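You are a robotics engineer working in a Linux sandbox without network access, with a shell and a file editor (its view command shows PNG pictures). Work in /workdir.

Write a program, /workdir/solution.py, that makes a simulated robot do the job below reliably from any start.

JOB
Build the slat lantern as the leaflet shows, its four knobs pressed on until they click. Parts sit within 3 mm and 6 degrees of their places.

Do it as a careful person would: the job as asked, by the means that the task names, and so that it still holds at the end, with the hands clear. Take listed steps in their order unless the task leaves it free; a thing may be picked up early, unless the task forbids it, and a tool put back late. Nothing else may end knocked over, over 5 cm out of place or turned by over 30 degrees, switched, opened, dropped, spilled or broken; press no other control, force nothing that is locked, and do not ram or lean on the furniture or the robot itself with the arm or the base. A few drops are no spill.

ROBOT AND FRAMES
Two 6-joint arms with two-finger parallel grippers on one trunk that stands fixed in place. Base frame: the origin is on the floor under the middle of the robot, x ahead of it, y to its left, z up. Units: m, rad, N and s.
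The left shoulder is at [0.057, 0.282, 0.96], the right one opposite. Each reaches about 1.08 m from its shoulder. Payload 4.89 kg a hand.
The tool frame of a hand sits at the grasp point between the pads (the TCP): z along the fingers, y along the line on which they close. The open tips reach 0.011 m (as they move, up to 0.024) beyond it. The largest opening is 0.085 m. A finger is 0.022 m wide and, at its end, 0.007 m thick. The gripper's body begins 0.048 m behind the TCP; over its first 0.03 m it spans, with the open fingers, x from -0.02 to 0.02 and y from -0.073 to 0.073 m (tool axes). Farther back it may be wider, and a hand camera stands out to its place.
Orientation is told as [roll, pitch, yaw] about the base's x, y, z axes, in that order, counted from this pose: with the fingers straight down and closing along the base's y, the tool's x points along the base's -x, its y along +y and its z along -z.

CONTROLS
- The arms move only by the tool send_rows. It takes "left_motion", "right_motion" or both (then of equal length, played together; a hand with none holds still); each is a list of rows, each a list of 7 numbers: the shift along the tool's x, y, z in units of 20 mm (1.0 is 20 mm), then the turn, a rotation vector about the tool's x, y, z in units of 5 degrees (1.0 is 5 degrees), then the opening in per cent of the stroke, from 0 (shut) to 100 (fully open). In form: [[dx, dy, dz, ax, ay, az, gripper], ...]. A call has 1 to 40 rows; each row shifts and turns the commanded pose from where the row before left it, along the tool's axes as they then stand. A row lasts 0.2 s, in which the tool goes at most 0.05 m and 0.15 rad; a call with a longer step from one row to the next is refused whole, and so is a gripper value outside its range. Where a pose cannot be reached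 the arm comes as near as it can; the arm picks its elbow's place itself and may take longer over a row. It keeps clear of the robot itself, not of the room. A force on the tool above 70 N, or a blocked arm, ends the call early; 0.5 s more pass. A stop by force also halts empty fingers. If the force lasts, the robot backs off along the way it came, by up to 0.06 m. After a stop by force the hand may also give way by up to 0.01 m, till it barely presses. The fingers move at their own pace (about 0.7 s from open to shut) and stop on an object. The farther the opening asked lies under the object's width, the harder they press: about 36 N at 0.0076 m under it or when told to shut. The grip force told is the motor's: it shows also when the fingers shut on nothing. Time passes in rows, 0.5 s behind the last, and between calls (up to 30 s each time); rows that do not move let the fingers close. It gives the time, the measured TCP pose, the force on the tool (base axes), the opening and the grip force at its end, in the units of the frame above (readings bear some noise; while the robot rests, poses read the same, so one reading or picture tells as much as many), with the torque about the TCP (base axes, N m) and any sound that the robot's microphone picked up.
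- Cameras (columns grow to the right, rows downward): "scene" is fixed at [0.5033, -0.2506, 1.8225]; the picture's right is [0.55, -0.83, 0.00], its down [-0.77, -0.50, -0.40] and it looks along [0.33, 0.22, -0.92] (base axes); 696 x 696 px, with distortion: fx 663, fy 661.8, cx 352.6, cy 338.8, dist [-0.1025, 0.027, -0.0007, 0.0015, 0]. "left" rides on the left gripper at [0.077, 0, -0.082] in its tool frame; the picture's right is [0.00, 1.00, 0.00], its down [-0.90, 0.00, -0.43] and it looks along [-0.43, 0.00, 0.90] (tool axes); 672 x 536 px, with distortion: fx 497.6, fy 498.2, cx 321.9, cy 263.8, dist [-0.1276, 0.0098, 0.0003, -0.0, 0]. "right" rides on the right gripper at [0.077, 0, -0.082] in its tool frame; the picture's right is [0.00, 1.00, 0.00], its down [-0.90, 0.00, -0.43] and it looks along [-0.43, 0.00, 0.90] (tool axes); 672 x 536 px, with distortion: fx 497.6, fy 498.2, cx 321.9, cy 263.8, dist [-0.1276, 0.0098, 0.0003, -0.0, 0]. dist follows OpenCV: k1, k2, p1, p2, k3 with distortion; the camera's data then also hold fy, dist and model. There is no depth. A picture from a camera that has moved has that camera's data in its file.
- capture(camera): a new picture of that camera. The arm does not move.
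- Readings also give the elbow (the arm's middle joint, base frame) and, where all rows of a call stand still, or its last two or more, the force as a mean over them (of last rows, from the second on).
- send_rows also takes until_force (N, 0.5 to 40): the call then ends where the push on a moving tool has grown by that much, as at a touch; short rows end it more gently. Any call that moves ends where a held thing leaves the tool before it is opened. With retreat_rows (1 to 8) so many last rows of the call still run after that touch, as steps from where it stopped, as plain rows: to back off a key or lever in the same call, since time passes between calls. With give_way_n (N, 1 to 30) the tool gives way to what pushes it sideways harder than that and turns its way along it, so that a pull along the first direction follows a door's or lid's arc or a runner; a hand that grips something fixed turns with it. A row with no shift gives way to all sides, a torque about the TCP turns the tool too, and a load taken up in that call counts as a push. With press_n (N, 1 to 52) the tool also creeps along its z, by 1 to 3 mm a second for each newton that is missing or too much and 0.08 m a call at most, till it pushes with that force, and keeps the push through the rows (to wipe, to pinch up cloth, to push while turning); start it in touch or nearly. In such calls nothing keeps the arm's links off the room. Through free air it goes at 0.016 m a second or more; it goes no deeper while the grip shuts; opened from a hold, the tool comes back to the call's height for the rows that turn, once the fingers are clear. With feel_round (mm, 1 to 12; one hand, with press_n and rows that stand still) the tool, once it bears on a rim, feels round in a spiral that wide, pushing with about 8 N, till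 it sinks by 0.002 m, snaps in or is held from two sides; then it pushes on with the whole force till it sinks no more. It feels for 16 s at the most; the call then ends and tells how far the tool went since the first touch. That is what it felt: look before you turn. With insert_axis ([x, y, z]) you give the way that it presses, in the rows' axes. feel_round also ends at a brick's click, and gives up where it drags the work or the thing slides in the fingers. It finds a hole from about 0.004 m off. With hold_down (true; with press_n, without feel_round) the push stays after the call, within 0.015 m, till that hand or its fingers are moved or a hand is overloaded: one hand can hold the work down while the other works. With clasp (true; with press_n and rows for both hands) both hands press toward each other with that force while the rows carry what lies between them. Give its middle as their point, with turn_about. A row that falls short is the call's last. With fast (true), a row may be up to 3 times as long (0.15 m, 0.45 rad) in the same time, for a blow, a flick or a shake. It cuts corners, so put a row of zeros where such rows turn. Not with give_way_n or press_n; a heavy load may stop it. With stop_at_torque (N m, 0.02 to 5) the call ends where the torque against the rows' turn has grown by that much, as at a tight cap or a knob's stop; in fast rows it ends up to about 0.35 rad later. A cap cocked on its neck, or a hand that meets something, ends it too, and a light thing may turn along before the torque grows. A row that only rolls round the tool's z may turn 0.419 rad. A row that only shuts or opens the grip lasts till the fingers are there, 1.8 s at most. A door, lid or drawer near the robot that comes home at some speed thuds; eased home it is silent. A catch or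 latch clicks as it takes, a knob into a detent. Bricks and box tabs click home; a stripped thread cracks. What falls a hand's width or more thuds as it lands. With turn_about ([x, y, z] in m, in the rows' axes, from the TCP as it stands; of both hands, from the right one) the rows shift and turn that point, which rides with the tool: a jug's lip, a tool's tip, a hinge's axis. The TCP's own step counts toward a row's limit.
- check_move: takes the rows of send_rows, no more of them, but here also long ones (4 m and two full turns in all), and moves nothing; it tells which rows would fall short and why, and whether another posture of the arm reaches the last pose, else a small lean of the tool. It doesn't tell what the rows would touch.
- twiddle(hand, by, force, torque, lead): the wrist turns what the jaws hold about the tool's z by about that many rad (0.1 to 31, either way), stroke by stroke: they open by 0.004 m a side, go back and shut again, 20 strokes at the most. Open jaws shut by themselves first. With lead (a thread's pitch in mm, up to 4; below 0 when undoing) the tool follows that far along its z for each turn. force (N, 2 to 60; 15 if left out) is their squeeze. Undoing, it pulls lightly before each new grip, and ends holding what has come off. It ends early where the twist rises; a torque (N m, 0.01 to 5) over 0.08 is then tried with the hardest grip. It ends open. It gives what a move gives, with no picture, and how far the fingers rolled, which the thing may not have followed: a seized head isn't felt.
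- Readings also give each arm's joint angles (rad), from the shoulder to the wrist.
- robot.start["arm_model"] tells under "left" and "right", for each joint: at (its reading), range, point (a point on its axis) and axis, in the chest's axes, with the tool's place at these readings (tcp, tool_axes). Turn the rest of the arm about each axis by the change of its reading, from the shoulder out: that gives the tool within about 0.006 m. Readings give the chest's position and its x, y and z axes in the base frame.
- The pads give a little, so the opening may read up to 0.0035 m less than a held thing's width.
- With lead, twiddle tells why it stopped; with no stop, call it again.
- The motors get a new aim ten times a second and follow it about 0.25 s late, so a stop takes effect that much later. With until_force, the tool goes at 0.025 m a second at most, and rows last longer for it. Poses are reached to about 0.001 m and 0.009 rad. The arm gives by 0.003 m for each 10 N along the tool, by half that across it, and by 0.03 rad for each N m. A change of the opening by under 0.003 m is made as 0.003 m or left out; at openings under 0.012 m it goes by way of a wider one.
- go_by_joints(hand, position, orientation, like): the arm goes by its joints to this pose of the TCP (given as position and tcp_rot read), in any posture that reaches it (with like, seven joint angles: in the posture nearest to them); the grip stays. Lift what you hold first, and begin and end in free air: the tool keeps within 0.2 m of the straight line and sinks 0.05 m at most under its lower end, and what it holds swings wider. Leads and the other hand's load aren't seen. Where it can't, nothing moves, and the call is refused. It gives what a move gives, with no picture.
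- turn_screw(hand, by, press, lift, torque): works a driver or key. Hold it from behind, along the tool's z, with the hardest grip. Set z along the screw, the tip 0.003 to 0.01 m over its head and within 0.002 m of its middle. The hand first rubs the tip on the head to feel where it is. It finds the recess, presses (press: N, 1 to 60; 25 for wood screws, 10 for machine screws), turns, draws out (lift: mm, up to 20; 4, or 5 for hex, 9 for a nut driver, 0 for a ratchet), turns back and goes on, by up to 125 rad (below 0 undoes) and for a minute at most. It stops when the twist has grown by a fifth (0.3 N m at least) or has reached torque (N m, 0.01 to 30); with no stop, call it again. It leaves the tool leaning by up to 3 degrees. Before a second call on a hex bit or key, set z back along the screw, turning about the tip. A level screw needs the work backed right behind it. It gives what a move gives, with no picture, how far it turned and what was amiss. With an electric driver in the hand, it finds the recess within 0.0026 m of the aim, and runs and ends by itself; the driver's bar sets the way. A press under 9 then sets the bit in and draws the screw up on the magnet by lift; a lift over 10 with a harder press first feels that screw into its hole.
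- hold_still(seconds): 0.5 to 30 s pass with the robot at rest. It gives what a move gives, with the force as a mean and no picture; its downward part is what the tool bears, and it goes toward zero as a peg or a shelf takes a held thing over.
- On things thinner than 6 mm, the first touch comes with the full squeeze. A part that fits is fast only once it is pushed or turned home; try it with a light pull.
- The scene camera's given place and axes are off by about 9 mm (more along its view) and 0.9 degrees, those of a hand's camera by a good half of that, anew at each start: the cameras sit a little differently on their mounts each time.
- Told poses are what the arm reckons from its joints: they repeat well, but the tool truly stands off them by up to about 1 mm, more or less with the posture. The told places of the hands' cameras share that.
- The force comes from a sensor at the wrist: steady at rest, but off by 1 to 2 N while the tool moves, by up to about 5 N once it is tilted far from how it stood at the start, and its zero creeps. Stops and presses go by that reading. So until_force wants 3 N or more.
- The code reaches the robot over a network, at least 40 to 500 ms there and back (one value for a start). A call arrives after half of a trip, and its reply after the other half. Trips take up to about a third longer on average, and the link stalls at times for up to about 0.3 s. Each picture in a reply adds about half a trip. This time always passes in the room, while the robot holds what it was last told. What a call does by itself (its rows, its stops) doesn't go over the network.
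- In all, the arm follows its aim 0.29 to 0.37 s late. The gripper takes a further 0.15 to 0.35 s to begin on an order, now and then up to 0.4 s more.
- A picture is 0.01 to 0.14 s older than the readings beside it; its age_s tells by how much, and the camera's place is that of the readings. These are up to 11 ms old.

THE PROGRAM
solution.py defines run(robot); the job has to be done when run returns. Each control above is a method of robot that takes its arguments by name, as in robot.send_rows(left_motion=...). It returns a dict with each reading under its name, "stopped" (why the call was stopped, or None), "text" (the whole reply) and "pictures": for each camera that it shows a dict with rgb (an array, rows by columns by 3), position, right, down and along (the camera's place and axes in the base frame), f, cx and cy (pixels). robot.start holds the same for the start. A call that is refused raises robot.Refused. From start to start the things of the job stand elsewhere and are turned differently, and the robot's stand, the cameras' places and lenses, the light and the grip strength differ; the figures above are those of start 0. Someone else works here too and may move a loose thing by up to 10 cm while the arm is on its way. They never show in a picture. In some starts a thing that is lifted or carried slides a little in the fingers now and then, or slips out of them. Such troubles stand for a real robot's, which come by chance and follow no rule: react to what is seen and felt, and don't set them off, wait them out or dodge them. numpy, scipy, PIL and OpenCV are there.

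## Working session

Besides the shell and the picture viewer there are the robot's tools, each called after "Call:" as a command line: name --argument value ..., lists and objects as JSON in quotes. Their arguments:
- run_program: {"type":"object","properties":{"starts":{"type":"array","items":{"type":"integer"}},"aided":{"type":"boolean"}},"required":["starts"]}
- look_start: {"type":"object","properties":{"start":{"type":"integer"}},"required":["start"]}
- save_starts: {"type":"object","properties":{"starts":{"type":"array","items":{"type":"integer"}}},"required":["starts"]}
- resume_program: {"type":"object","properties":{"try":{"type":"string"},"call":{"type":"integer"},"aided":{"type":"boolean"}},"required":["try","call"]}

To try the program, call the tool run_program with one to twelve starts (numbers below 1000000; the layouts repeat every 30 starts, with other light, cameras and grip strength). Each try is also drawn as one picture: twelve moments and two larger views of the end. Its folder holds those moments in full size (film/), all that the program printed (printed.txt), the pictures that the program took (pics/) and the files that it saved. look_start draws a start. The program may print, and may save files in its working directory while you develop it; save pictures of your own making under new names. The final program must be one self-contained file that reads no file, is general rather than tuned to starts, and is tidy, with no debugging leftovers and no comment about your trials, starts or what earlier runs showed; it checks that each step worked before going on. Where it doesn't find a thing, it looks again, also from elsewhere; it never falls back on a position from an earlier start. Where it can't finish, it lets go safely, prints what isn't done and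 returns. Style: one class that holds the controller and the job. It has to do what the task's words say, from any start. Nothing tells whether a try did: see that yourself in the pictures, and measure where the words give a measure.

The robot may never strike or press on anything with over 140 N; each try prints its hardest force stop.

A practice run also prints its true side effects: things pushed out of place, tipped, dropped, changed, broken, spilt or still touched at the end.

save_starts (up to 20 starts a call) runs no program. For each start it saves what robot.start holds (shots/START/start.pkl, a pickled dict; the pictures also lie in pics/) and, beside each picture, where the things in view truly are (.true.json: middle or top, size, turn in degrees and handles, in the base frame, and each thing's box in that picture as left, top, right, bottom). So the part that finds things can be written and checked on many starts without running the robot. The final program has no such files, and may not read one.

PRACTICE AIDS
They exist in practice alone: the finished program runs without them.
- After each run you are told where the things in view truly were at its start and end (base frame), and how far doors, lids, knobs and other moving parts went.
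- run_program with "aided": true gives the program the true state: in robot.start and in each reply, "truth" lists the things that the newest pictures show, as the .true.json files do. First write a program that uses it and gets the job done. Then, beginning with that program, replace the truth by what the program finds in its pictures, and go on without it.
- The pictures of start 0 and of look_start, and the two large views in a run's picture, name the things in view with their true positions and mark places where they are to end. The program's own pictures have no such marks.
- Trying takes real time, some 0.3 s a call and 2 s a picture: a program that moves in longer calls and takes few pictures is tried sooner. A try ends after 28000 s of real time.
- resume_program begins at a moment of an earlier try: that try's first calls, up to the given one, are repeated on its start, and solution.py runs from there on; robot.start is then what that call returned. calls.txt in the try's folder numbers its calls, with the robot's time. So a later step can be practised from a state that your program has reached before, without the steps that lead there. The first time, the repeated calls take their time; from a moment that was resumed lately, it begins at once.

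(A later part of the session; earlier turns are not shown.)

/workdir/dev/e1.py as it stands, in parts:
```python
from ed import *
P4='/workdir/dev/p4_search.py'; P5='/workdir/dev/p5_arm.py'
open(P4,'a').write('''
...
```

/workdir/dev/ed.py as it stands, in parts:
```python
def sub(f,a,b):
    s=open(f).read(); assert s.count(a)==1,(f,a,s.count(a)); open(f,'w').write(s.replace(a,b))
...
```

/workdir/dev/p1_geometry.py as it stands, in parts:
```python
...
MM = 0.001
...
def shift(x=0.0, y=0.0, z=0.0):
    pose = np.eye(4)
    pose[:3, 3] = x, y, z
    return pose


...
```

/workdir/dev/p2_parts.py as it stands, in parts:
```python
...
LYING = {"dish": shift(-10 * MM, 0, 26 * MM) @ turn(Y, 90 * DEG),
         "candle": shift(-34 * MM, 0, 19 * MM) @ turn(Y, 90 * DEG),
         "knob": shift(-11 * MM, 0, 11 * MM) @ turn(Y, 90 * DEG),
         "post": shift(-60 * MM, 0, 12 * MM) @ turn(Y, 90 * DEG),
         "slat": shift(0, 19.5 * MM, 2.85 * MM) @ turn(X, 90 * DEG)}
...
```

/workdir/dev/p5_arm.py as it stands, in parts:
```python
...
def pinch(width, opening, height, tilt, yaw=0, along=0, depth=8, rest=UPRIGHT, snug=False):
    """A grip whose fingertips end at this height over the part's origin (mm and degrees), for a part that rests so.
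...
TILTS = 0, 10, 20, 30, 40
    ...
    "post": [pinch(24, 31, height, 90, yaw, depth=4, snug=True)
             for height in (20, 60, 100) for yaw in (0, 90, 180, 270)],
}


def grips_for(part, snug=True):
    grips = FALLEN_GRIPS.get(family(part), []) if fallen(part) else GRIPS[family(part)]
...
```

```bash
cd /workdir/dev; sed -n 500,970p p6_job.py
```

```text
    def check_seat(self, place, view):
        """Fits what a seat is in. Tells whether that is still there."""
        seen = not place.on or self.refresh(place.on, [view])
        for guide in place.guides if seen else ():
            self.refine(guide, [view])
        return seen

    def put(self, way):
        """Carries the held part to its seat, feels its way in, and lets go."""
        arm, place, part = way.arm, way.seat, way.arm.load
        entry, mouth = self.entry(part, place), place.depth + 3 * MM

        def tool_at(height, offset=(0, 0)):
            return shift(*offset, height) @ place.pose() @ way.way @ arm.grip

        self.travel(arm, tool_at(entry))
        sought = False
        for offset in SEARCH:
            view = self.look(arm)
            self.check_load(arm, view)
            if not (self.check_seat(place, view) or sought):
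                sought = True
                self.seek(arm, place.on)
                self.travel(arm, tool_at(entry))
                continue
            self.steer(arm, tool_at(entry, offset), spot(inv(arm.grip)))
            if not self.glide(arm, tool_at(mouth, offset), 0.004, TOUCH):
                self.check_seat(place, self.look(arm))
                self.steer(arm, tool_at(mouth, offset), spot(inv(arm.grip)))
                if self.lower(arm, place):
                    break
            self.glide(arm, raised(arm.tool, tool_at(entry)[2, 3] - arm.tool[2, 3]), 0.004)
        else:
            raise RuntimeError(f"the {part.name} won't go into {place.title}")
        self.let_go(arm, place.pose() @ way.way, place.on)

    def lower(self, arm, place):
        """Lowers the held part into its seat, as far as the hand has room. Tells whether it went in."""
        def height():
            return arm.load.pose[2, 3] - place.pose()[2, 3]

        def meets(level, step):
            return height() - level > MM and self.glide(arm, raised(arm.tool, level - height()), step, TOUCH)

        end = -3 * MM
        if place.fall:
            ends = np.arange(place.fall, end, -2 * MM)
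            tools = [raised(arm.tool, level - height()) for level in ends]
            free = clearance(arm, tools, hand_balls(arm, arm.pinch.opening), self.obstacles(arm.load)) > 3.5 * MM
            end = ends[max(0, free.cumprod().sum() - 1)]
        if not meets(max(place.depth - 5 * MM, end), 0.002):
            if meets(max(end, 4 * MM), 0.005):
                meets(max(end, 4 * MM), 0.004)
            meets(end, 0.002)
        on_end = family(arm.load) == "slat" and fallen(arm.load)    # its length below the fingers is hard to see
        return height() < max(end, 0) + np.clip(0.35 * place.depth, 2.2 * MM, 8 * MM) + on_end * 3 * MM

    def carry(self, part, seats):
        """One go at bringing a part to one of these seats, or else back. Tells whether it got there."""
        way = self.plan(part, seats)
        if way is None:
            self.bring_nearer(part)
            return False
        back = Record(arm=way.arm, seat=self.seat_under(part), way=way.start)
        self.slipped = False
        try:
            if not self.take(way, part):
                return False
            self.put(way)
        except RuntimeError as trouble:
            held = way.arm.load
            if held:
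                self.put(back)
            if not self.slipped:
                if held:
                    self.locate(way.arm, part, [back])
                if not part.on:
                    self.missed.append(way)
                raise
            print(trouble)
        else:
            if self.sits(way.arm, part):
                return True
        return self.locate(way.arm, part, [back, way]) is way

    def seat_under(self, part):
        """The place where a part stands, as a seat."""
        support = part.on or Record(pose=UPRIGHT)
        place = inv(support.pose) @ part.pose
        return seat("its old place", lambda: support.pose @ place, self.depth_of(part), part.on)

    def sits(self, arm, part):
        """Looks, from up to three sides, whether a part stands where it was put."""
        group = self.group_of(part)
        top = max(map(top_height, group))
        share = 0.3 if part.on is self.base and part.name != "knob" else 0.8
        point = np.r_[(1 - share) * spot(group[0].pose)[:2] + share * spot(part.pose)[:2], top - 0.024]
        views = []
        for aside in (0, 60, -60):
            views.append(self.peer(arm, point, 0.1, aside * DEG))
            seen, trial = self.refresh(part, views), altered(part)
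            if part.on:
                seen = self.refit(trial, views, self.without(part), (1.5, 1.5, 2, 1, 1, 2))
            if seen and norm((spot(trial.pose) - spot(part.pose)) * (1, 1, 0.6)) < 2.5 * MM:
                for thing in group:
                    if thing is part or family(thing) == "post":
                        self.refine(thing, views)
                return True
        return False

    def put_right(self, part):
        """Takes a fallen or hemmed-in part one step on: upright, onto its end, to lie handier, or to more room."""
        quarters = [turn(Z, k * 90 * DEG) for k in range(4 if family(part) == "post" else 1)]
        stands = [self.rack_places(part, quarters) if family(part) in ("post", "slat") else self.spare_places(part)]
        if family(part) == "slat":
            stands.append(self.rack_places(part, [ON_END]))
        seats = next((seats for seats in stands if self.plan(part, seats)), None)
        pose, limit = part.pose, np.inf
        for yaw in range(0, 360, 45) if not seats and fallen(part) and family(part) in LYING else ():
            rest = turn(Z, yaw * DEG) @ LYING[family(part)]
            for place in self.spare_places(part, rest=rest)[:4]:
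                choice = [seat(place.title, (place.pose() @ quarter).copy, 0) for quarter in quarters]
                first, part.pose = self.plan(part, choice), place.pose()
                second, part.pose = first and self.plan(part, stands[-1]), pose
                if second and first.cost + second.cost < limit:
                    seats, limit = choice, first.cost + second.cost
        if not seats:
            self.free(part)
        elif self.carry(part, seats) and family(part) == "post" and part.on:
            self.read_grooves(self.right, [part])

    def touch_for(self, part, point):
        """The easiest way to bring the shut fingertips to a point at a part: an arm and a tool pose, or None."""
        poses = np.array([shift(*point) @ turn(Z, yaw * DEG) for yaw in range(0, 360, 15)])
        ways = [(way[0] + grip.cost, arm, poses[way[1]] @ grip.pose)
                for grip in GRIPS["fingertips"] for arm in self.arms
                if (way := easiest(arm, grip, poses, HOVER, *self.surroundings(part, None)))]
        return min(ways, key=lambda way: way[0])[1:] if ways else None

    def best_nudge(self, part):
        """The untried move that leaves a part easiest to grip, or else with more room and nearer; or None."""
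        solids, moves = solids_of(self.without(part)), []
        lift, around = self.depth_of(part) + HOVER, self.surroundings(part, None)
        for move in nudges(part, solids, self.table):
            if any(norm(move.point - old.point) < 0.012 and unit(move.stroke) @ unit(old.stroke) > 0.8
                   for old in self.nudged):
                continue
            poses = same_poses(part, shift(*move.offset) @ part.pose)
            costs = [way[0] + grip.cost for grip in grips_for(part) for arm in self.arms
                     if (way := easiest(arm, grip, poses, lift, *around, 4))]
            reach = min(norm((spot(poses[0]) - arm.shoulder)[:2]) for arm in self.arms)
            move.handy = bool(costs)
            move.cost = min(costs + [6]) - 100 * move.gain + 10 * norm(move.offset) + 20 * max(0, reach - 0.85)
            moves.append(move)
        for move in sorted(moves, key=lambda move: move.cost):
            move.arm, move.tool = self.touch_for(part, move.point) or (None, None)
            if move.arm:
                tools = np.array([shift(*share * move.stroke) @ move.tool for share in np.linspace(0, 1, 12)])
                room = clearance(move.arm, tools, hand_balls(move.arm, 0), solids).min()
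                if np.isfinite(strain(move.arm, tools)).all() and room > 1.5 * MM:
                    return move
        return None

    def move_neighbour(self, part):
        """Moves a rack, or a thing in a rack, away from a part that it hems in. Tells whether there was one to move."""
        balls = carried_balls(part.pose, part.shape)
        close = [thing for thing in self.without(part) if gap(solids_of([thing]), balls[:, :3], balls[:, 3]) < 0.025]
        for rack in close:
            if rack.name == "post rack" or rack.name == "slat rack" and len(self.group_of(rack)) > 1:
                apart = rack.pose[1, 3] - self.base.pose[1, 3]
                wanted = np.sign(apart) * np.clip(0.28 - abs(apart), 0, 0.07) * Y
                offset = self.best_offset(rack, lambda offset: 3 * norm(offset - wanted), [part])
                if norm(offset) > 0.015:
                    self.draw(rack, offset)
                    return True
        for thing in close:
            if thing.on and thing.on.name in STOCK:
                places = [place for place in self.rack_places(thing, [UPRIGHT])
                          if norm(spot(place.pose()) - balls[:, :3].mean(0)) > 0.09]
                if self.plan(thing, places):
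                    self.bring(thing, lambda: places)
                    return True
        return False

    def free(self, part):
        """Takes a part that can't be gripped one step toward a grip, and finds it again."""
        move = self.best_nudge(part)
        leaning = abs(np.sin(2 * lean(part.pose))) > 0.2
        if (leaning or not (move and move.handy)) and self.move_neighbour(part):
            arm = self.arm_near(part)
        elif move:
            arm = move.arm
            self.nudge(move)
            self.review(part)
        else:
            raise RuntimeError(f"the {part.name} can't be taken up")
        self.locate(arm, part)

    def nudge(self, move):
        arm, tool = move.arm, move.tool
        self.nudged.append(move)
        arm.opening = 0
        self.travel(arm, raised(tool, 0.035))
        touched = self.glide(arm, raised(tool, -8 * MM if move.drawn else 0), 0.003, TOUCH)
        if touched and move.drawn:
            shares = np.r_[np.zeros(6), np.linspace(0, 1, 8 + int(norm(move.stroke) / 0.006))]
            self.send(arm, [shift(*share * move.stroke) @ arm.tool for share in shares], press_n=1.5 * TOUCH)
        elif not touched:
            self.glide(arm, shift(*move.stroke) @ tool, 0.004, force=2 * TOUCH)
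        self.glide(arm, raised(arm.tool, BACK_OFF))

    def bring(self, part, seats):
        """Brings a part to one of the seats that seats() gives."""
        def step():
            if part.lost:
                self.locate(self.arm_near(part), part)
            return self.put_right(part) if fallen(part) else self.carry(part, seats())

        self.persist(step, f"the {part.name} could not be placed")

    # ------------------------------------------------------------ making room

    def set_aside(self, part, keep_off=()):
        if not self.plan(part, self.spare_places(part, keep_off)):
            raise RuntimeError(f"the {part.name} is out of reach")
        self.bring(part, lambda: self.spare_places(part, keep_off))

    def bring_nearer(self, part):
        """Makes a part easier to get at: draws its rack nearer, or puts it down at a better place."""
        if not part.on:
            return self.put_right(part)
        rack = part.on
        offset = self.rack_offset(rack) if rack.name in STOCK else np.zeros(3)
        if norm(offset) < 0.012:
            raise RuntimeError(f"the {part.name} is out of reach")
        self.draw(rack, offset)

    def draw(self, rack, offset):
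        self.drawn[rack.name] = self.drawn[rack.name] + offset
        self.slide(rack, offset)

    def rack_offset(self, rack):
        """The slide that brings all in a rack within reach of the arm on its side."""
        arm = self.left if rack.name == "slat rack" else self.right
        tools = np.array([raised(thing.pose @ GRIPS[family(thing)][0].pose, 0.03) for thing in self.group_of(rack)[1:]])
        return self.best_offset(rack, lambda offset: overreach(arm, shift(*offset) @ tools, 0.785))

    def best_offset(self, root, penalty, keep_off=()):
        """The free slide of a base or rack that is least in length and penalty together."""
        group = self.group_of(root)
        solids = solids_of([thing for thing in self.without(*group) if thing.name not in ROUND] + list(keep_off))
        balls = carried_balls(root.pose, root.shape)
        rim = apply(inv(self.table.pose), balls[:, :3])[:, 0] - balls[:, 3]
        offsets = lattice(np.arange(-0.25, 0.001, 0.01), np.arange(-0.12, 0.121, 0.01), [0])
        offsets = offsets[offsets[:, 0] + rim.min() > min(rim.min(), 0.005) - 1e-4]
        costs = np.array([norm(offset) + penalty(offset) for offset in offsets])
        least = min(gap(solids, balls[:, :3], balls[:, 3]) - MM, 8 * MM)
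        best, limit = np.zeros(3), np.inf
        for cost, offset in sorted(zip(costs, offsets), key=lambda entry: entry[0]):
            if cost >= limit:
                break
            gaps = [gap(solids, balls[:, :3] + share * offset, balls[:, 3]) for share in (1, 0.75, 0.5, 0.25)]
            cost += 2 * (ROOMY - gaps[0])
            if min(gaps) > least and cost < limit:
                best, limit = offset, cost
        return best

    def slide(self, root, offset, keep_off=()):
        """Slides the base or a rack over the table, after clearing its way."""
        goal = spot(root.pose) + offset
        if norm(offset) < 0.012:
            return
        swept = trail(root, offset)
        for thing in self.without():
            balls = carried_balls(thing.pose, thing.shape)
            if thing.name in ROUND and not thing.on and gap(solids_of(swept), balls[:, :3], balls[:, 3]) < 12 * MM:
                self.set_aside(thing, [*swept, *keep_off])
        self.persist(lambda: self.shove(root, goal), f"the {root.name} won't slide")

    def shove(self, root, goal):
        """One go at sliding the base by its recess, or a rack by a grip. Tells whether it is at the goal."""
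        handle, way = self.handle_for(root, (goal - spot(root.pose)) * (1, 1, 0))
        arm = way.arm
        if not self.reach_for(arm, handle, way.grip, way.start):
            return False
        offset = (goal - spot(root.pose)) * (1, 1, 0)
        play = unit(offset) * (16 if root is self.base else 1) * MM
        try:
            if root is self.base:
                self.glide(arm, raised(arm.tool, -4 * MM), 0.001, TOUCH)
                self.glide(arm, raised(arm.tool, 0.5 * MM))
            else:
                self.shut_on(arm, handle, way.grip)
            before = spot(arm.tool)
            self.glide(arm, shift(*offset + play) @ arm.tool, 0.005, force=25)
            self.shift_group(self.group_of(root), shift(*(spot(arm.tool) - before - play) * (1, 1, 0)) @ root.pose)
            self.glide(arm, shift(*-play / 2) @ arm.tool, 0.005)
        finally:
            self.set_opening(arm, way.grip.opening)
            self.back_off(arm)
        if not self.refresh(root, [self.peer(arm, spot(handle.pose), 0.2)]):
            self.seek(arm, root)
        return norm((goal - spot(root.pose))[:2]) < 0.015

    def handle_for(self, root, offset):
        """What to hold for a slide, and how."""
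        group = self.group_of(root)
        best, limit = None, np.inf
        for handle in group[1:] if root.name == "slat rack" else group:
            floor = solids_of([self.table])
            solids = solids_of(self.without(handle, root))
            poses = same_poses(handle, handle.pose)
            for grip, arm in itertools.product(GRIPS[family(handle)], self.arms):
                ends = shift(*offset * 1.1) @ poses @ grip.pose
                fits = np.isfinite(strain(arm, ends))
                if fits.any():
                    room = clearance(arm, ends[fits], hand_balls(arm, grip.opening), self.obstacles(*group))
                    fits[fits] = room > 8 * MM
                start = fits.any() and easiest(arm, grip, poses[fits], 0, floor, solids, limit - grip.cost)
                if start:
                    limit = grip.cost + start[0]
                    best = handle, Record(arm=arm, grip=grip, start=inv(handle.pose) @ poses[fits][start[1]])
        if best is None:
            raise RuntimeError(f"the {root.name} is out of reach")
        return best

    def make_room(self):
        """Slides the base to where both arms reach over it, and fetches the knobs that the lantern would hide."""
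        def out_of_reach(offset):
            pose = shift(*offset) @ self.base.pose
            corners = np.array([pose @ shift(*corner * MM, 0.18) @ DOWN for corner in SOCKETS])
            sides = np.array([pose @ turn(Z, k * 90 * DEG) @ shift(55 * MM, 0, 0.22) @ DOWN for k in range(4)])
            return max(overreach(self.right, corners, 0.775), overreach(self.left, sides, 0.775))

        rack, = self.named("slat rack")
        lane = trail(rack, self.rack_offset(rack))
        offset = self.best_offset(self.base, out_of_reach, lane)
        bulk = shape([box((-75, 75), (-75, 75), (0, 210))], ball=0.04)
        lantern = Record(name="lantern", shape=bulk, pose=shift(*offset) @ self.base.pose, on=None)
        self.slide(self.base, offset, [lantern, *lane])
        lantern.pose = self.base.pose
        for knob in self.named("knob"):
            present, self.things = self.things, [lantern, *[thing for thing in self.things if not thing.on]]
            later = self.plan(knob, self.spare_places(knob))
            self.things = present
            if not (later and later.cost < 2.5) and self.plan(knob, self.spare_places(knob)):
                self.set_aside(knob, [lantern, *lane])

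    # ------------------------------------------------------------ the steps of the leaflet

    def post_seats(self, quarter=0):
        """The sockets: back left, back right, front left, front right. The door is on the base's -x side."""
        def socket(title, x, y, yaw):
            place = turn(Z, quarter * 90 * DEG) @ shift(x * MM, y * MM, BASE_TOP) @ turn(Z, yaw * DEG)
            return seat(f"the {title} socket", lambda: self.base.pose @ place, TENON, self.base)

        return [socket("back left", 55, 55, 180), socket("back right", 55, -55, 90),
                socket("front left", -55, 55, 0), socket("front right", -55, -55, 0)]

    def choose_door(self):
        """Chooses the door's side and each post's socket so that all are easy to reach; gives the posts by socket."""
        pairs = [sorted(self.named(name), key=lambda post: post.pose[0, 3]) for name in ("corner post", "door post")]
        choices = []
        for quarter in range(4):
            seats = self.post_seats(quarter)
            total, order = 0.2 * -np.cos(heading(self.base.pose) + quarter * 90 * DEG), []
            for pair, sockets in zip(pairs, (seats[:2], seats[2:])):
                costs = np.array([[getattr(self.plan(post, [socket]), "cost", 10) for post in pair]
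                                  for socket in sockets])
                crossed = np.trace(costs[::-1]) < np.trace(costs)
                total += min(np.trace(costs), np.trace(costs[::-1]))
                order += pair[::-1] if crossed else pair
            choices.append((total, quarter, order))
        _, quarter, posts = min(choices)
        self.base.pose = self.base.pose @ turn(Z, quarter * 90 * DEG)
        return posts

    def slat_seat(self, title, posts, layer):
        def pose():
            mouths = []
            for post, other in (posts, posts[::-1]):
                toward = np.round(unit(apply(inv(post.pose), spot(other.pose))))
                mouths.append(apply(post.pose, toward * 9 * MM + POST_TOP * Z))
            middle, along = np.mean(mouths, 0), mouths[1] - mouths[0]
            foot = self.base.pose[2, 3] + BASE_TOP + layer * SLAT_HEIGHT
            return shift(*middle[:2], foot) @ turn(Z, np.arctan2(along[1], along[0]))

        depth = POST_TOP - layer * SLAT_HEIGHT
        return seat(f"the {title} grooves", pose, depth, self.base, posts, fall=0.024 if layer == 0 else 0)

    def install(self, part, place):
        self.bring(part, lambda: [place])
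        self.left_to_do.remove(part.name)
        print(f"{part.name}: in {place.title}")

    def put_back(self, rack):
        """Slides a rack back by as much as it was drawn."""
        offset, self.drawn[rack.name] = self.drawn[rack.name], np.zeros(3)
        self.slide(rack, -offset)

    def press(self, knob, place):
        """Presses a knob with the shut fingers, harder and harder. Tells whether it has clicked."""
        arm, tool = self.touch_for(knob, spot(knob.pose) + KNOB_HEIGHT * Z) or (None, None)
        if not arm:
            raise RuntimeError("the knob is out of reach")
        touch = inv(knob.pose) @ tool
        arm.opening = 0
        self.travel(arm, raised(knob.pose @ touch, 0.03))
        views = [self.look(arm)]
        if not self.refresh(knob, views):
            self.seek(arm, self.base)
            return False
        self.refit(knob, views, self.without(knob), (1, 1, 4, 0.5, 0.5, 0))
        self.steer(arm, raised(knob.pose @ touch, 0.014), np.zeros(3))
        if self.glide(arm, raised(arm.tool, -0.024), 0.002, TOUCH):
            for force in (12, 22, 32, 42, 52):
                if not self.clicked:
                    self.send(arm, [arm.tool] * 6, press_n=force)
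        self.back_off(arm)
        if not (self.clicked or self.sits(arm, knob) or self.locate(arm, knob, [Record(seat=place, way=UPRIGHT)])):
            self.bring(knob, lambda: [place])
        return self.clicked

    def build(self):
        self.survey()
        self.make_room()
        base, dish, candle, frame = (self.named(name)[0] for name in ("base", "dish", "candle", "frame"))
        post_rack, slat_rack = (self.named(name)[0] for name in STOCK)
        self.install(dish, seat("the recess", lambda: raised(base.pose, BASE_TOP - RECESS_DEPTH), RECESS_DEPTH, base))
        self.install(candle, seat("the dish", lambda: moved_to(base.pose, spot(dish.pose) + DISH_FLOOR * Z),
                                  16 * MM, base, [dish]))
        posts = self.choose_door()
        for post, socket in sorted(zip(posts, self.post_seats()), key=lambda pair: (pair[0].name, pair[0].pose[0, 3])):
            self.install(post, socket)
        self.put_back(post_rack)
        for layer, paint in enumerate(LAYERS):
            slats = sorted(self.named(f"{paint} slat"), key=lambda slat: -slat.pose[0, 3])
            for slat, title, (a, b) in zip(slats, ("left", "back", "right"), ((2, 0), (0, 1), (3, 1))):
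                if len(self.group_of(slat_rack)) == 2:
                    self.put_back(slat_rack)
                self.install(slat, self.slat_seat(title, (posts[a], posts[b]), layer))
        on_posts = shift(z=BASE_TOP + POST_TOP) @ turn(Z, 90 * DEG)
        self.install(frame, seat("its place over the pins", lambda: base.pose @ on_posts, PIN, base))
        for knob, hole in zip(self.named("knob"), SOCKETS):
            place = seat("its place on a pin", lambda: frame.pose @ shift(*hole * MM, FRAME_TOP),
                         PIN - FRAME_TOP, base, [frame])
            self.clicked = False
            self.install(knob, place)
            self.persist(lambda: self.press(knob, place), "the knob doesn't click")
            self.left_to_do.remove("knob's click")
        self.put_back(post_rack)

    def clear(self, arm):
        """Sets down what a hand still holds, and takes the arm back."""
        if arm.load:
            self.glide(arm, raised(arm.tool, TABLE_TOP - arm.tool[2, 3]), 0.005, TOUCH)
            self.let_go(arm, arm.load.pose, None)
        self.travel(arm, arm.rest)

    def work(self):
        for step in (self.build, lambda: self.clear(self.left), lambda: self.clear(self.right)):
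            try:
                step()
            except Exception as trouble:
                print(f"Stopped: {trouble}")
        print("Not done: " + ", ".join(self.left_to_do) if self.left_to_do else "The lantern is built.")


def run(robot):
    LanternBuilder(robot).work()
```

```bash
cd /workdir/dev; cat p2_parts.py; cat ed.py; cat mock.py | head -80
```

```text
# ---------------------------------------------------------------- the parts
# Shapes are given in mm. Each has its origin in the middle of its foot, a post at its shoulder.

TABLE_TOP = 0.74
BASE_TOP = 28 * MM
RECESS_DEPTH = 4 * MM
DISH_FLOOR = 4 * MM
POST_TOP = 120 * MM
TENON = 17 * MM
PIN = 26 * MM
SLAT_HEIGHT = 39 * MM
FRAME_TOP = 12 * MM
HANDLE = 50 * MM
KNOB_HEIGHT = 24 * MM
SOCKETS = rectangle(55, 55)
POST_PLACES = [shift(x * MM, 0, 26 * MM) for x in (-93, -31, 31, 93)]
SLAT_PLACES = [shift(31 * k * MM, 0, 6 * MM) @ turn(Z, 90 * DEG) for k in range(-4, 5)]
LAYERS = "red", "yellow", "teal"


def base_shape():
    return shape([box((-75, 75), (-75, 75), (0, 28), "walnut")],
                 [prism(rectangle(74.9, 74.9), (0, 28), step=6), circle(26.85, 28, weight=0.5),
                  *[loop(rectangle(6.5, 6.5, *centre), 28, step=1.5, weight=2) for centre in SOCKETS]])


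def post_shape(paint, grooves):
    """A post with a groove in its +x face and, if it has two, one in its +y face."""
    p, g, b, top = 11.85, 3.8, 5.9, 120
    corners = [(-p, -p), (p, -p), *([(p, -g), (b, -g), (b, g), (p, g)] if grooves else []), (p, p)]
    plan = [((-p, b), (-p, b)), ((b, p), (-p, -g)), ((b, p), (g, p))]
    if grooves == 2:
        corners += [(g, p), (g, b), (-g, b), (-g, p)]
        plan += [((-p, -g), (b, p)), ((g, b), (b, p))]
    else:
        plan += [((-p, b), (b, p))]
    corners = np.array(corners + [(-p, p)])
    solids = [box(x, y, (0, top), paint) for x, y in plan]
    solids += [box((-6, 6), (-6, 6), (-17, 0), "beech"), rod(3.5, (top, 146), "beech")]
    edges = [loop(corners, top, step=1.2, trim=0.6), loop(corners, 0, step=1.2, trim=0.6, weight=0.7),
             *[line((*c, 0), (*c, top), weight=1 if np.abs(c).min() == p else 0.4) for c in corners],
             prism(rectangle(6, 6), (0, -17), foot=0.1, step=2, weight=0.5), circle(3.5, top, count=16, weight=0.5)]
    return shape(solids, edges, [lathe([(3.5, top), (3.5, 142.4), (1.3, 146)], 1.3)])


def slat_shape(paint):
    l, t, h = 48.2, 2.85, 39
    edges = [line((-l, y, z), (l, y, z), 3) for y in (-t, t) for z in (0, h)]
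    edges += [line((x, -t, z), (x, t, z), 0.6) for x in (-l, l) for z in (0, h)]
    edges += [line((*c, 0), (*c, h), 2.5) for c in rectangle(l, t)]
    return shape([box((-l, l), (-t, t), (0, h), paint)], edges)


def frame_shape():
    """The top frame; its handle runs along x."""
    handle = shift(z=HANDLE) @ turn(Y, 90 * DEG)
    solids = [box(x, y, (0, 12), "walnut") for s in (-1, 1)
              for x, y in (((-75, 75), (40 * s, 75 * s)), ((40 * s, 75 * s), (-40, 40)))]
    solids += [rod(8, (-31.5, 31.5), "beech", handle), rod(2, (-55, 55), None, handle),
               *[rod(2, (12, 50), None, shift(x * MM)) for x in (-55, 55)]]
    edges = [prism(rectangle(74.9, 74.9), (0, 12), step=5), prism(rectangle(40, 40), (0, 12), step=5),
             *[circle(4.2, 12, *centre, count=24) for centre in SOCKETS],
             *[circle(8, z, count=16, weight=0.5, pose=handle) for z in (-31.3, 31.3)]]
    return shape(solids, edges, [lathe([(8, -31), (8, 31)], 3, handle)])


def knob_shape():
    profile = [(9, 0), (10.93, 1.9), (10.93, 15.5), (8.5, 21), (5.3, 23.2), (0.5, 24)]
    return shape([rod(9, (0, 20), "brass"), rod(10.93, (1.9, 15.5), "brass"), rod(5.3, (20, 23.3), "brass")],
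                 [circle(9, 0)], [lathe(profile, 1.2)], 5 * MM)


def dish_shape():
    return shape([rod(25.1, (0, 19.6), "brass"), rod(26, (0.9, 19.1), "brass")],
                 [circle(20.15, 19.6, weight=0.6), circle(25.55, 19.55, count=50, weight=0.3)],
                 [lathe([(25.1, 0), (26, 0.9), (26, 19.1), (25.1, 20)])])


def candle_shape():
    return shape([rod(18.8, (0, 68.5), "wax"), rod(1, (68.5, 77))],
                 [circle(18.7, 68.5, weight=0.7), circle(18.7, 0.8, weight=0.5)], [lathe([(18.8, 1), (18.8, 68)], 3)])


def post_rack_shape():
    return shape([box((-124.8, 124.8), (-27.9, 27.9), (0, 25.8), "beech")], [prism(rectangle(124.8, 27.9), (0, 25.8))])


def slat_rack_shape():
    slots = [loop(rectangle(4, 49.8, place[0, 3] / MM), 15.7, step=6) for place in SLAT_PLACES]
    return shape([box((-139.8, 139.8), (-56.9, 56.9), (0, 15.7), "beech")],
                 [prism(rectangle(139.8, 56.9), (0, 15.7)), *slots], ball=12 * MM)


def leaflet_shape():
    """A board that leans back along +x from its lower edge, on a prop."""
    board = shift(z=5.5 * MM) @ turn(Y, 30 * DEG)
    corners = apply(board, np.array([(0, -210, 0), (0, 210, 0), (0, 210, 297), (0, -210, 297)]) * MM) / MM
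    return shape([box((0, 4), (-210, 210), (0, 297), "paper", board), box((100, 180), (-210, 210), (0, 160))],
                 [line(a, b, 8) for a, b in zip(corners, np.roll(corners, -1, 0))], ball=0.04)


def table_shape():
    """The table top, from the middle of its near edge, and the wall beyond its right end."""
    edges = [line((0, -690, 0), (0, 690, 0), 20), *[line((10, y, 0), (500, y, 0), 8) for y in (-698, 698)]]
    return shape([box((0, 700), (-698, 698), (-60, 0)), box((-900, 900), (-745, -1000), (-700, 1500))], edges, ball=1)


def tip_reach(width):
    """How far the fingertips stand out beyond the TCP at this opening."""
    return np.sqrt((57.15 * MM) ** 2 - (width / 2 - 5.67 * MM) ** 2) - 32.66 * MM


@functools.lru_cache(256)
def gripper_shape(width):
    """The gripper in its tool frame, with the edges of the finger pads."""
    tip = tip_reach(width) / MM
    solids = [box((-19, 19), (-24, 24), (-48, -66)), box((-19, 19), (-43, 43), (-66, -97)),
              box((-54, -35), (-18, 18), (-84, -130))]
    edges = []
    for side in (-1, 1):
        face, skin, outer, spine, knuckle = side * (width / 2 / MM + np.array([0.05, 1.65, 6.65, 13, 32]))
        solids += [box((-11, 11), (face, outer), (tip - 37.7, tip - 2)), box((-8, 8), (face, outer), (tip - 6.6, tip)),
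                   box((-7.5, 7.5), (outer, spine), (tip - 40, tip - 6.5)),
                   box((-13, 13), (face + side, spine + side * 2), (tip - 39, -55)),
                   box((-13, 13), (spine, knuckle), (tip - 42, tip - 56))]
        top, foot = np.array([knuckle - side * 5, tip - 51]), np.array([side * 62, -78])
        slant = turn(X, np.arctan2(*(top - foot) * (-1, 1)))
        solids.append(box((-14, 14), (-7, 7), (-7, norm(top - foot) + 3), pose=shift(0, *foot * MM) @ slant))
        edges += [line((11, skin, tip - 32.7), (11, skin, tip - 4.8), 1),
                  line((11, outer, tip - 29.7), (11, outer, tip - 4.8), 1),
                  line((9.4, face, tip - 1.22), (9.4, outer, tip - 1.22), 0.5),
                  line((-11, face, tip - 37.66), (-11, face, tip - 4.8), 1),
                  line((-6.2, face, tip), (6.2, face, tip), 1),
                  line((-11, face, tip - 37.66), (-11, skin + side * 1.5, tip - 37.66), 0.5, trim=0.5)]
    return shape(solids, edges, ball=9 * MM)


CAMERA_MOUNT = shift(0.077, 0, -0.082) @ turn(Y, -25.5 * DEG) @ turn(Z, 90 * DEG)
CAMERA = shape([box((-13, 13), (-13, 13), (-26, 0)), box((-6, 6), (0, 50), (-27, -15))])
UPRIGHT = np.eye(4)
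LYING = {"dish": shift(-10 * MM, 0, 26 * MM) @ turn(Y, 90 * DEG),
         "candle": shift(-34 * MM, 0, 19 * MM) @ turn(Y, 90 * DEG),
         "knob": shift(-11 * MM, 0, 11 * MM) @ turn(Y, 90 * DEG),
         "post": shift(-60 * MM, 0, 12 * MM) @ turn(Y, 90 * DEG),
         "slat": shift(0, 19.5 * MM, 2.85 * MM) @ turn(X, 90 * DEG)}
HEIGHTS = {"dish": 20 * MM, "candle": 68.5 * MM, "knob": KNOB_HEIGHT, "post": POST_TOP, "slat": SLAT_HEIGHT,
           "frame": FRAME_TOP}
UPSIDE_DOWN = {name: shift(z=height) @ turn(X, np.pi) for name, height in HEIGHTS.items()}
ON_END = shift(-19.5 * MM, 0, 48.2 * MM) @ turn(Y, 90 * DEG)


def kind(form, *rests):
    """A kind of thing. Each rest is a way in which it lies on the table, with the headings to try (degrees)."""
    return Record(shape=form, rests=rests)


def round_kind(form, lying):
    return kind(form, (UPRIGHT, 0, 0), *[(lying, yaw, yaw) for yaw in range(0, 360, 20)])


KINDS = {
    "table": kind(table_shape()),
    "leaflet": kind(leaflet_shape(), (UPRIGHT, -28, 30)),
    "base": kind(base_shape(), (UPRIGHT, -45, 45)),
    "frame": kind(frame_shape(), (UPRIGHT, 0, 180)),
    "post rack": kind(post_rack_shape(), (UPRIGHT, -90, 90)),
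    "slat rack": kind(slat_rack_shape(), (UPRIGHT, -90, 90)),
    "dish": round_kind(dish_shape(), LYING["dish"]),
    "candle": round_kind(candle_shape(), LYING["candle"]),
    "knob": round_kind(knob_shape(), LYING["knob"]),
    "corner post": kind(post_shape("white", 2)),
    "door post": kind(post_shape("walnut", 1)),
    "any post": kind(post_shape("any post", 0)),
    "any slat": kind(slat_shape("any slat")),
    **{f"{paint} slat": kind(slat_shape(paint)) for paint in LAYERS},
}
ROUND = "dish", "candle", "knob"
STOCK = {"post rack": ("any post", POST_PLACES), "slat rack": ("any slat", SLAT_PLACES)}


def new_thing(name, pose, on=None):
    """A thing on the table, or on another thing that it moves with."""
    return Record(name=name, shape=KINDS[name].shape, pose=pose, on=on, lost=False)


def family(thing):
    return thing.name.split()[-1]


def top_height(thing):
    balls = carried_balls(thing.pose, thing.shape)
    return (balls[:, 2] + balls[:, 3]).max()


def fallen(thing):
    up = thing.pose[2, 2]
    return (abs(up) if family(thing) == "slat" else up) < np.cos((60 if thing.name == "frame" else 20) * DEG)


def flipped(thing, pose):
    """The pose of a part that fills the same room upside down."""
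    return pose @ UPSIDE_DOWN[family(thing)]
def sub(f,a,b):
    s=open(f).read(); assert s.count(a)==1,(f,a,s.count(a)); open(f,'w').write(s.replace(a,b))
def between(f,a,b,new):
    s=open(f).read(); assert s.count(a)==1,(f,a,s.count(a)); i=s.index(a); j=s.index(b,i+1); open(f,'w').write(s[:i]+new+s[j:])
J='/workdir/dev/p6_job.py'
from dv import *
import traceback,io,contextlib
import dv; dv.focused=lambda v,p:v
LY=pickle.load(open('layouts.pkl','rb'))
class Mock(LanternBuilder):
    def __init__(s,st):
        s.st=st; s.rows=0; s.log=[]; s.minc=1
        r={}
        for h,y in(('left',.36),('right',-.36)): r.update({h+'_position':[.54,y,1.12],h+'_tcp_rot':[0,0,0],h+'_grip_width':.085,h+'_contact_force':[0,0,0]})
        LanternBuilder.__init__(s,Record(start=r))
        for a,m in zip(s.arms,LY[st][1]): a.mount.pose=m
    def survey(s):
        K=[new_thing(*k) for k in LY[s.st][0]]; s.table=K[0]; s.things=K[1:]; s.base,=s.named('base')
        for f in('post','slat'):
            for t in K:
                if family(t)==f: t.on=s.named(f+' rack')[0]
        P=sorted([t for t in K if family(t)=='post'],key=lambda t:t.pose[0,3])
        for p,a in zip(P,(0,90,-90,-90)): p.pose=moved_to(p.on.pose@turn(Z,a*DEG),spot(p.pose))
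    def send(s,arm,tools,**o):
        T=np.array(tools); s.rows+=len(T)+4
        P=[arm.tool,*T]
        for a,b in zip(P,P[1:]): assert norm(spot(a)-spot(b))<0.0499 and angle_between(a,b)<0.1499,(norm(spot(a)-spot(b)),angle_between(a,b))
        st=posture(arm,T); assert st.stretch.max()<0.8085 and abs(st.roll).max()<2.95,(st.stretch.max(),st.roll)
        arm.tool=screw(twist_of(T[-1]))
        arm.width=arm.opening if not arm.load else GRIPS[family(arm.load)][0].width
        if arm.load: arm.load.pose=arm.tool@inv(arm.grip)
        s.clicked=s.clicked or 'press_n' in o
        return o.get('until_force') and arm.opening==0 and not arm.load and arm.tool[2,3]>.9
    def shut_on(s,arm,part,grip): arm.opening=0; arm.width=grip.width
    def look(s,arm): s.rows+=1
    def read_grooves(s,*a): pass
    def review(s,*a): s.log.append('REVIEW')
    def refit(s,*a): return True
    def fit_load(s,*a): return True
    def take(s,way,part):
        s.log.append('%s%s%d%s'%(part.name[0]+family(part)[0],way.arm.name[0].upper(),way.grip.cost*40,'(%.1f)'%way.cost if way.cost>2.2 else '')+('*' if way.seat.on is None else '')); return LanternBuilder.take(s,way,part)
    def slide(s,root,offset,*a):
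        if norm(offset)>0.012: s.log.append('[%s %d %d]'%(root.name[:4],*offset[:2]*1e3))
        return LanternBuilder.slide(s,root,offset,*a)
def one(st):
    m=Mock(st); t0=time.time(); err=''
    try:
        with contextlib.redirect_stdout(io.StringIO()): m.build()
    except Exception as e:
        err='FAIL '+repr(e)+str([f.name for f in traceback.extract_tb(e.__traceback__)][2:])
    short=[l for l in m.log if not(l[-2:] in('L0','R0'))]
    return '%d: %ds cpu %ds %s %s'%(st,m.rows*.2,time.time()-t0,' '.join(short),err),topmap([m.table]+m.things,str(st),300)
if __name__=='__main__':
    from multiprocessing import Pool
    ims=[]
    with Pool(2) as p:
        for s,im in p.imap(one,[int(a) for a in sys.argv[1:]] or range(30)): print(s,flush=True); ims.append(im)
    mosaic(ims,5,'../tmp/a.png')
```

```bash
cd /workdir/dev; mkdir -p v10 && cp p[1-6]_*.py v10/; cat > e26.py <<'EOF'
from ed import *
A='/workdir/dev/p5_arm.py'
sub(A,'''             for height in (20, 60, 100) for yaw in (0, 90, 180, 270)],
}''','''             for height in (20, 60, 100) for yaw in (0, 90, 180, 270)],
    "knob": [*[pinch(22, 34, 3, tilt, along=-4, snug=True) for tilt in TILTS[2:]],
             *[pinch(24, 38, 2.5, tilt, yaw, along=-4, rest=shift(-MM) @ LYING["knob"], snug=True)
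               for tilt in (20, 35) for yaw in range(0, 360, 30)]],
}''')
EOF
python e26.py; cat dv.py | head -20; (time OMP_NUM_THREADS=1 timeout 560 python t75.py 0 20) 2>&1 | tail
```

```text
import sys,os,glob,pickle,json,time
for f in sorted(glob.glob('/workdir/dev/p[0-9]_*.py')): exec(compile(open(f).read(),f,'exec'))
from util import mosaic,loadpic,onz
np.set_printoptions(precision=2,suppress=True,linewidth=200)
def draw(view,things,s=2,gam=1,others=None):
    im=cv2.resize((255*(view.rgb[:,:,::-1]/255.)**gam).astype(np.uint8),None,fx=s,fy=s,interpolation=cv2.INTER_CUBIC)
    for t in things:
        e=seen_edges(view,t,things if others is None else others)
        if not len(e.points): continue
        match_edges(e,1.5)
        for q,m,tr in zip(e.pixels,e.offset,e.trust):
            cv2.circle(im,tuple(int(v) for v in np.round(((q+.5)*s-.5)*8)),8,(0,255,0) if abs(m)<1 and tr>0.1 else (0,0,255),-1,cv2.LINE_AA,3)
    return im
def ps(T): return '%s yaw %.1f lean %.1f'%(np.round(spot(T)*1e3,1),heading(T)/DEG,lean(T)/DEG)
def toolpose(r,h):
    T=shift(*r[h+'_position']); T[:3,:3]=Rotation.from_euler('xyz',r[h+'_tcp_rot']).as_matrix()@np.diag([-1.,1,-1]); return T
def truth(st):
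    out={}
    for f in glob.glob(f'/workdir/shots/{st%30}/pics/*.true.json'):
        for t in json.load(open(f))['things']:
0pL:cscc 1pL:cscc 2pU:Sc 3pU:cs 4pL:cscc 5pL:cscc 6pL:Sccc 7pL:cscc 8pL:cscc 9pL:Scc 10bL:cscc 11bU:c 12bU:cs 13bL:cscc 14bL:[taken up]!FAIL 15bL:cscc 16bL:cscc 17bL:cscc 18bL:cscc 19bL:ccc
fail 1 max cpu 69

real	6m4.679s
user	11m50.480s
sys	0m0.374s
```

```bash
cd /workdir/dev; cat hook.py; cat scen.py; cat tr.sh; ls ../runs | tail -5; ls ../runs/029_start127; grep -n "PRINT\|TAKE" ../runs/029_start127/trace.txt | tail -22
```

```text
# ================================================================ DEV HOOK
import pickle, time, traceback, sys
class _Spy:
    def __init__(s, robot):
        s.r = robot; s.start = robot.start; s.Refused = robot.Refused; s.n = 0; s.t = 0; s.f = open("trace.txt", "w"); s.npic = 0; s.b = None; s.states = []; s.moves = []
    def note(s, *a):
        print(*a, file=s.f, flush=True)
    def __getattr__(s, name):
        fn = getattr(s.r, name)
        def call(**kw):
            s.n += 1
            stack = "/".join(f.name for f in traceback.extract_stack()[:-1] if f.name not in ("run", "work", "build", "send", "<module>", "persist", "<lambda>", "<listcomp>", "g") and "solution" in f.filename)
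            try:
                rep = fn(**kw)
            except Exception as e:
                s.note(s.n, name, stack, "EXC", repr(e)[:300]); raise
            if name == "capture":
                s.npic += 1
                b = s.b; arm = b.left if kw["camera"] == "left" else b.right if kw["camera"] == "right" else b.left
                p = rep["pictures"][kw["camera"]]
                s.states.append(dict(n=s.n, stack=stack, cam=kw["camera"], tool=arm.tool.copy(), width=arm.width, mount=arm.mount.pose.copy(),
                                     pic={k: v for k, v in p.items() if k != "rgb"}, png=cv2.imencode(".png", p["rgb"])[1].tobytes(), before=s.snap()))
                s.note(s.n, "LOOK#%d" % (len(s.states) - 1), kw["camera"], stack)
            else:
                h = "left" if "left_motion" in kw or kw.get("hand") == "left" else "right"
                rows = kw.get(h + "_motion", [])
                s.t = rep["t"]
                s.moves.append((s.n, stack, h, getattr(s.b, h).tool.copy(), kw, {k: v for k, v in rep.items() if k != "pictures"}))
                extra = {k: v for k, v in kw.items() if "motion" not in k}
                s.note(s.n, "t%.0f" % rep["t"], h[0].upper(), stack, "rows", len(rows), extra or "", "p", np.round(np.array(rep[h + "_position"]) * 1e3, 1).tolist(),
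                       "F", np.round(rep[h + "_contact_force"], 1).tolist(), "w %.1f" % (rep[h + "_grip_width"] * 1e3), ("TOUCH" if "as much as was asked" in rep["stopped"] else rep["stopped"]) if rep["stopped"] else "",
                       {k: v for k, v in rep.items() if not k.startswith(("left_", "right_", "chest")) and k not in ("t", "text", "pictures", "stopped", "truth") and "allow" not in k} or "")
                if "press_n" in kw or rep["stopped"] and "until_force" not in kw: s.note("    TEXT", repr(rep["text"][:400]), repr(rep["text"][-300:]))
            return rep
        return call
    def snap(s):
        b = s.b
        return [(t.name, t.pose.copy(), next((i for i, o in enumerate(b.things) if o is t.on), None)) for t in b.things] + ([("table", b.table.pose, None)] if b.table else [])
def run(robot):
    global fit, print
    spy = _Spy(robot)
    b = spy.b = LanternBuilder(spy)
    fit0 = fit
    import builtins
    def print(*a, **k):
        if k: return builtins.print(*a, **k)
        spy.note("PRINT", *a)
        if ": in " not in str(a[0]): builtins.print("t%.0f" % spy.t, *a)
    def wrap(name, show):
        f = getattr(b, name)
        def g(*a, **k):
            th = next((x for x in a if hasattr(x, "shape") and hasattr(x, "name")), None) or getattr(a[0], "load", None)
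            p0 = th.pose.copy(); _LAST.clear()
            try:
                return f(*a, **k)
            finally:
                d = twist_of(inv(shift(*spot(p0))) @ th.pose @ inv(p0) @ shift(*spot(p0)))
                spy.note("    ", name, th.name, "d", np.round(d[:3] * 1e3, 2).tolist(), np.round(d[3:] / DEG, 2).tolist(), "sup", " ".join(_LAST))
                if spy.states: spy.states[-1]["after"] = spy.snap()
        setattr(b, name, g)
    _LAST = []
    fa0 = find_anyhow
    def fa(part, *a):
        p = fa0(part, *a); spy.note("     FOUND", part.name, None if p is None else (np.round(spot(p) * 1e3, 1).tolist(), "z", np.round(p[:3, 2], 2).tolist(), "x", np.round(p[:3, 0], 2).tolist()), max(_LAST[-60:] or [""])); return p
    globals()["find_anyhow"] = fa
    take0 = b.take
    def take(way, part):
        t = part.pose @ way.start @ way.grip.pose; e = way.seat.pose() @ way.way @ way.grip.pose
        spy.note("     TAKE", part.name, way.arm.name, "w%.0f" % (way.grip.width * 1e3), "tilt %.0f->%.0f" % (lean(t) / DEG, lean(e) / DEG), way.seat.title, "cost %.1f" % way.cost); return take0(way, part)
    b.take = take
    def fit(*a, **k):
        out = fit0(*a, **k); _LAST.append("%.2f/%d" % (out[0].support, out[0].seen)); return out
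    wrap("refit", 1); wrap("fit_load", 1)
    if "scenario" in globals(): scenario(b, spy)
    build0 = b.build
    def build():
        try: build0()
        except Exception:
            spy.note(traceback.format_exc()[-600:]); print("CRASH", [f.name for f in traceback.extract_tb(sys.exc_info()[2])][-6:])
            for c in ("left", "right"): spy.capture(camera=c)
            raise
    b.build = build
    try:
        b.work()
    except Exception:
        try:
            for c in ("left", "right"): spy.capture(camera=c)
            robot.capture(camera="scene")
        except Exception as e: spy.note(repr(e))
        spy.note(traceback.format_exc()[-400:]); print("CRASH", [f.name for f in traceback.extract_tb(sys.exc_info()[2])][-6:], repr(sys.exc_info()[1]))
    finally:
        if spy.states: spy.states[-1]["after"] = spy.snap()
        pickle.dump(spy.states, open("states.pkl", "wb")); pickle.dump(spy.moves, open("moves.pkl", "wb"))
        builtins.print("end t%.0f calls %d pics %d cpu %.0f" % (spy.t, spy.n, spy.npic, time.process_time()))


def scenario(b, spy):
    take0 = b.take; todo = []
    rng = np.random.default_rng(int(abs(b.left.tool[0, 3]) * 1e5))
    def take(way, part):
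        ok = take0(way, part)
        if ok and todo and todo[0] is part:
            todo.pop(); arm = way.arm
            a = rng.uniform(0, 7); d = np.array([np.cos(a), np.sin(a), 0]); h = rng.uniform(0.0, 0.08)
            goal = shift(*spot(arm.tool) + rng.uniform(.002, .007) * d + h * Z) @ turn(d, rng.uniform(0, 6) * DEG) @ moved_to(arm.tool, (0, 0, 0))
            b.glide(arm, raised(arm.tool, h)); b.glide(arm, goal)
            for g in (100 * way.grip.opening / STROKE, 0): spy.send_rows(**{arm.name + "_motion": [[0, 0, 0, 0, 0, 0, g]]})
            print("DROPPED", part.name, "%.0f" % (h * 1e3))
        return ok
    b.take = take
    drag0 = b.nudge
    def drag(part):
        p = spot(part.pose); print("DRAG", part.name)
        drag0(part); print("  moved", np.round((spot(part.pose) - p) * 1e3))
    b.nudge = drag
    def build():
        b.survey()
        for name in SC:
            part = min(b.named(name), key=lambda t: t.pose[0, 3])
            try:
                todo[:] = [part]
                home = b.seat_under(part)
                b.bring(part, lambda: b.spare_places(part) if name in ROUND else [home])
                print("OK", name)
            except RuntimeError as e:
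                print("FAILED", name, e)
                for arm in b.arms: b.clear(arm)
                return
    b.build = build; b.left_to_do = []
SC = ["yellow slat", "corner post", "teal slat", "door post", "red slat", "corner post"]
#!/bin/bash
# tr.sh run start [from [to]]  : compact trace
f=$(printf "/workdir/runs/%03d_start%d/trace.txt" $1 $2)
awk -v a=${3:-0} -v b=${4:-99999} '{ if ($1+0>0) n=$1+0; if (n>=a && n<=b) print }' $f | sed -e 's/{"[a-z]* joints allow[^}]*}//' -e 's/stopped in row.*as much as.*/TOUCH/' -e "s/{'until_force': \([0-9.]*\)}/uf\1/" -e 's/install\/bring\/carry\///' -e 's/, /,/g' -e 's/  */ /g' -e 's/\/glide//' -e 's/\/look//' -e 's/ rows / r/' | cut -c1-${W:-170}
028_start128
028_start129
028_start130
028_start131
029_start127
calls.txt
film
film.png
moves.pkl
pics
printed.txt
solution.py
states.pkl
trace.txt
619:PRINT yellow slat: in the left grooves
620:     TAKE yellow slat right w6 tilt 0->0 the back grooves cost 0.8
667:PRINT yellow slat: in the back grooves
668:     TAKE yellow slat right w6 tilt 0->0 the right grooves cost 0.5
718:PRINT yellow slat: in the right grooves
719:     TAKE teal slat left w6 tilt 0->0 the left grooves cost 0.2
772:PRINT teal slat: in the left grooves
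773:     TAKE teal slat right w6 tilt 0->0 the back grooves cost 0.4
825:PRINT teal slat: in the back grooves
850:     TAKE teal slat right w6 tilt 0->0 the right grooves cost 0.2
900:PRINT teal slat: in the right grooves
901:     TAKE frame left w16 tilt 0->0 its place over the pins cost 0.2
947:PRINT frame: in its place over the pins
948:     TAKE knob right w22 tilt 20->20 its place on a pin cost 1.5
989:PRINT knob: in its place on a pin
1007:     TAKE knob right w22 tilt 0->0 its place on a pin cost 1.0
1048:PRINT knob: in its place on a pin
1065:     TAKE knob right w22 tilt 0->0 its place on a pin cost 1.0
1108:PRINT knob: in its place on a pin
1122:     TAKE knob right w22 tilt 0->0 its place on a pin cost 1.0
1166:PRINT knob: in its place on a pin
1185:PRINT The lantern is built.
```

```bash
cd /workdir/dev; sed -n 940,950p ../runs/029_start127/trace.txt | cut -c1-200; head -5 ../runs/029_start127/calls.txt; cat res.py; ls -la ../runs/029_start127/states.pkl
```

```text
     refit base d [0.09, -0.05, 0.14] [-0.04, -0.0, -0.03] sup 0.82/624
     refit frame d [-0.07, 0.03, 0.09] [0.13, 0.05, 0.03] sup 0.90/265
     refit frame d [-0.05, 0.03, 0.05] [0.08, 0.03, 0.02] sup 0.90/265
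     refit corner post d [-0.04, -0.07, 0.0] [-0.03, 0.03, 0.71] sup 0.87/37
     refit door post d [0.26, -0.04, -0.0] [0.01, 0.05, 0.0] sup 0.86/22
     refit corner post d [0.07, -0.29, -0.01] [0.07, 0.01, 0.0] sup 0.95/22
     refit door post d [-0.0, 0.0, 0.0] [0.0, 0.0, 0.0] sup 0.00/0 0.00/0
PRINT frame: in its place over the pins
     TAKE knob right w22 tilt 20->20 its place on a pin cost 1.5
584 t1155 L install/bring/step/carry/take/take/reach_for/travel/travel rows 17  p [539.3, 420.6, 1119.5] F [1.3, 0.1, -0.2] w 40.4  
585 t1159 R install/bring/step/carry/take/take/reach_for/travel rows 17  p [976.2, -260.4, 835.8] F [-0.4, 0.2, 0.9] w 37.9  
1 2.5 s send_rows
2 5.5 s send_rows
3 5.9 s capture
4 9.5 s send_rows
5 9.9 s capture
# res.py run:st:call:name ... -> appends a resume scenario to solution.py
from dv import *
import base64
D=[]
for a in sys.argv[1:]:
    run,st,call,name=a.split(':'); run,st,call=int(run),int(st),int(call); S=states(run,st)
    s=next(s for s in S if s['n']>call); mv=[m for m in pickle.load(open(rundir(run,st)+'/moves.pkl','rb')) if m[0]<=call][-1]
    D.append(dict(at=np.r_[mv[5]['left_position'],mv[5]['right_position']].tolist(),snap=[(n,P.tolist(),i) for n,P,i in s['before']],cam=s['cam'],name=name.replace('_',' '),mounts={c:[x for x in S if x['cam']==c][-1]['mount'].tolist() for c in('left','right')}))
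open('../solution.py','a').write('''

SNAPS = %r
def scenario(b, spy):
    d = min(SNAPS, key=lambda d: norm(np.r_[spot(b.left.tool), spot(b.right.tool)] - d["at"]))
    T = [new_thing(n, np.array(P)) for n, P, _ in d["snap"]]
    for t, (n, P, i) in zip(T, d["snap"]): t.on = T[i] if i is not None else None
    b.table = T.pop(); b.things = T; b.base = b.named("base")[0]
    for a in b.arms: a.mount.pose = np.array(d["mounts"][a.name]); a.opening = min(a.width, STROKE)
    arm = getattr(b, d["cam"])
    part = min([t for t in T if t.name == d["name"] and not t.on], key=lambda t: norm((spot(t.pose) - spot(arm.tool))[:2]))
    def build():
        b.locate(arm, part)
        b.persist(lambda: b.put_right(part) if fallen(part) else True, "no luck")
        print("UPRIGHT", part.name, np.round(spot(part.pose) * 1e3)); b.left_to_do = []
    b.build = build
''' % D)
-rw-r--r-- 1 agent agent 84436847 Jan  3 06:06 ../runs/029_start127/states.pkl
```

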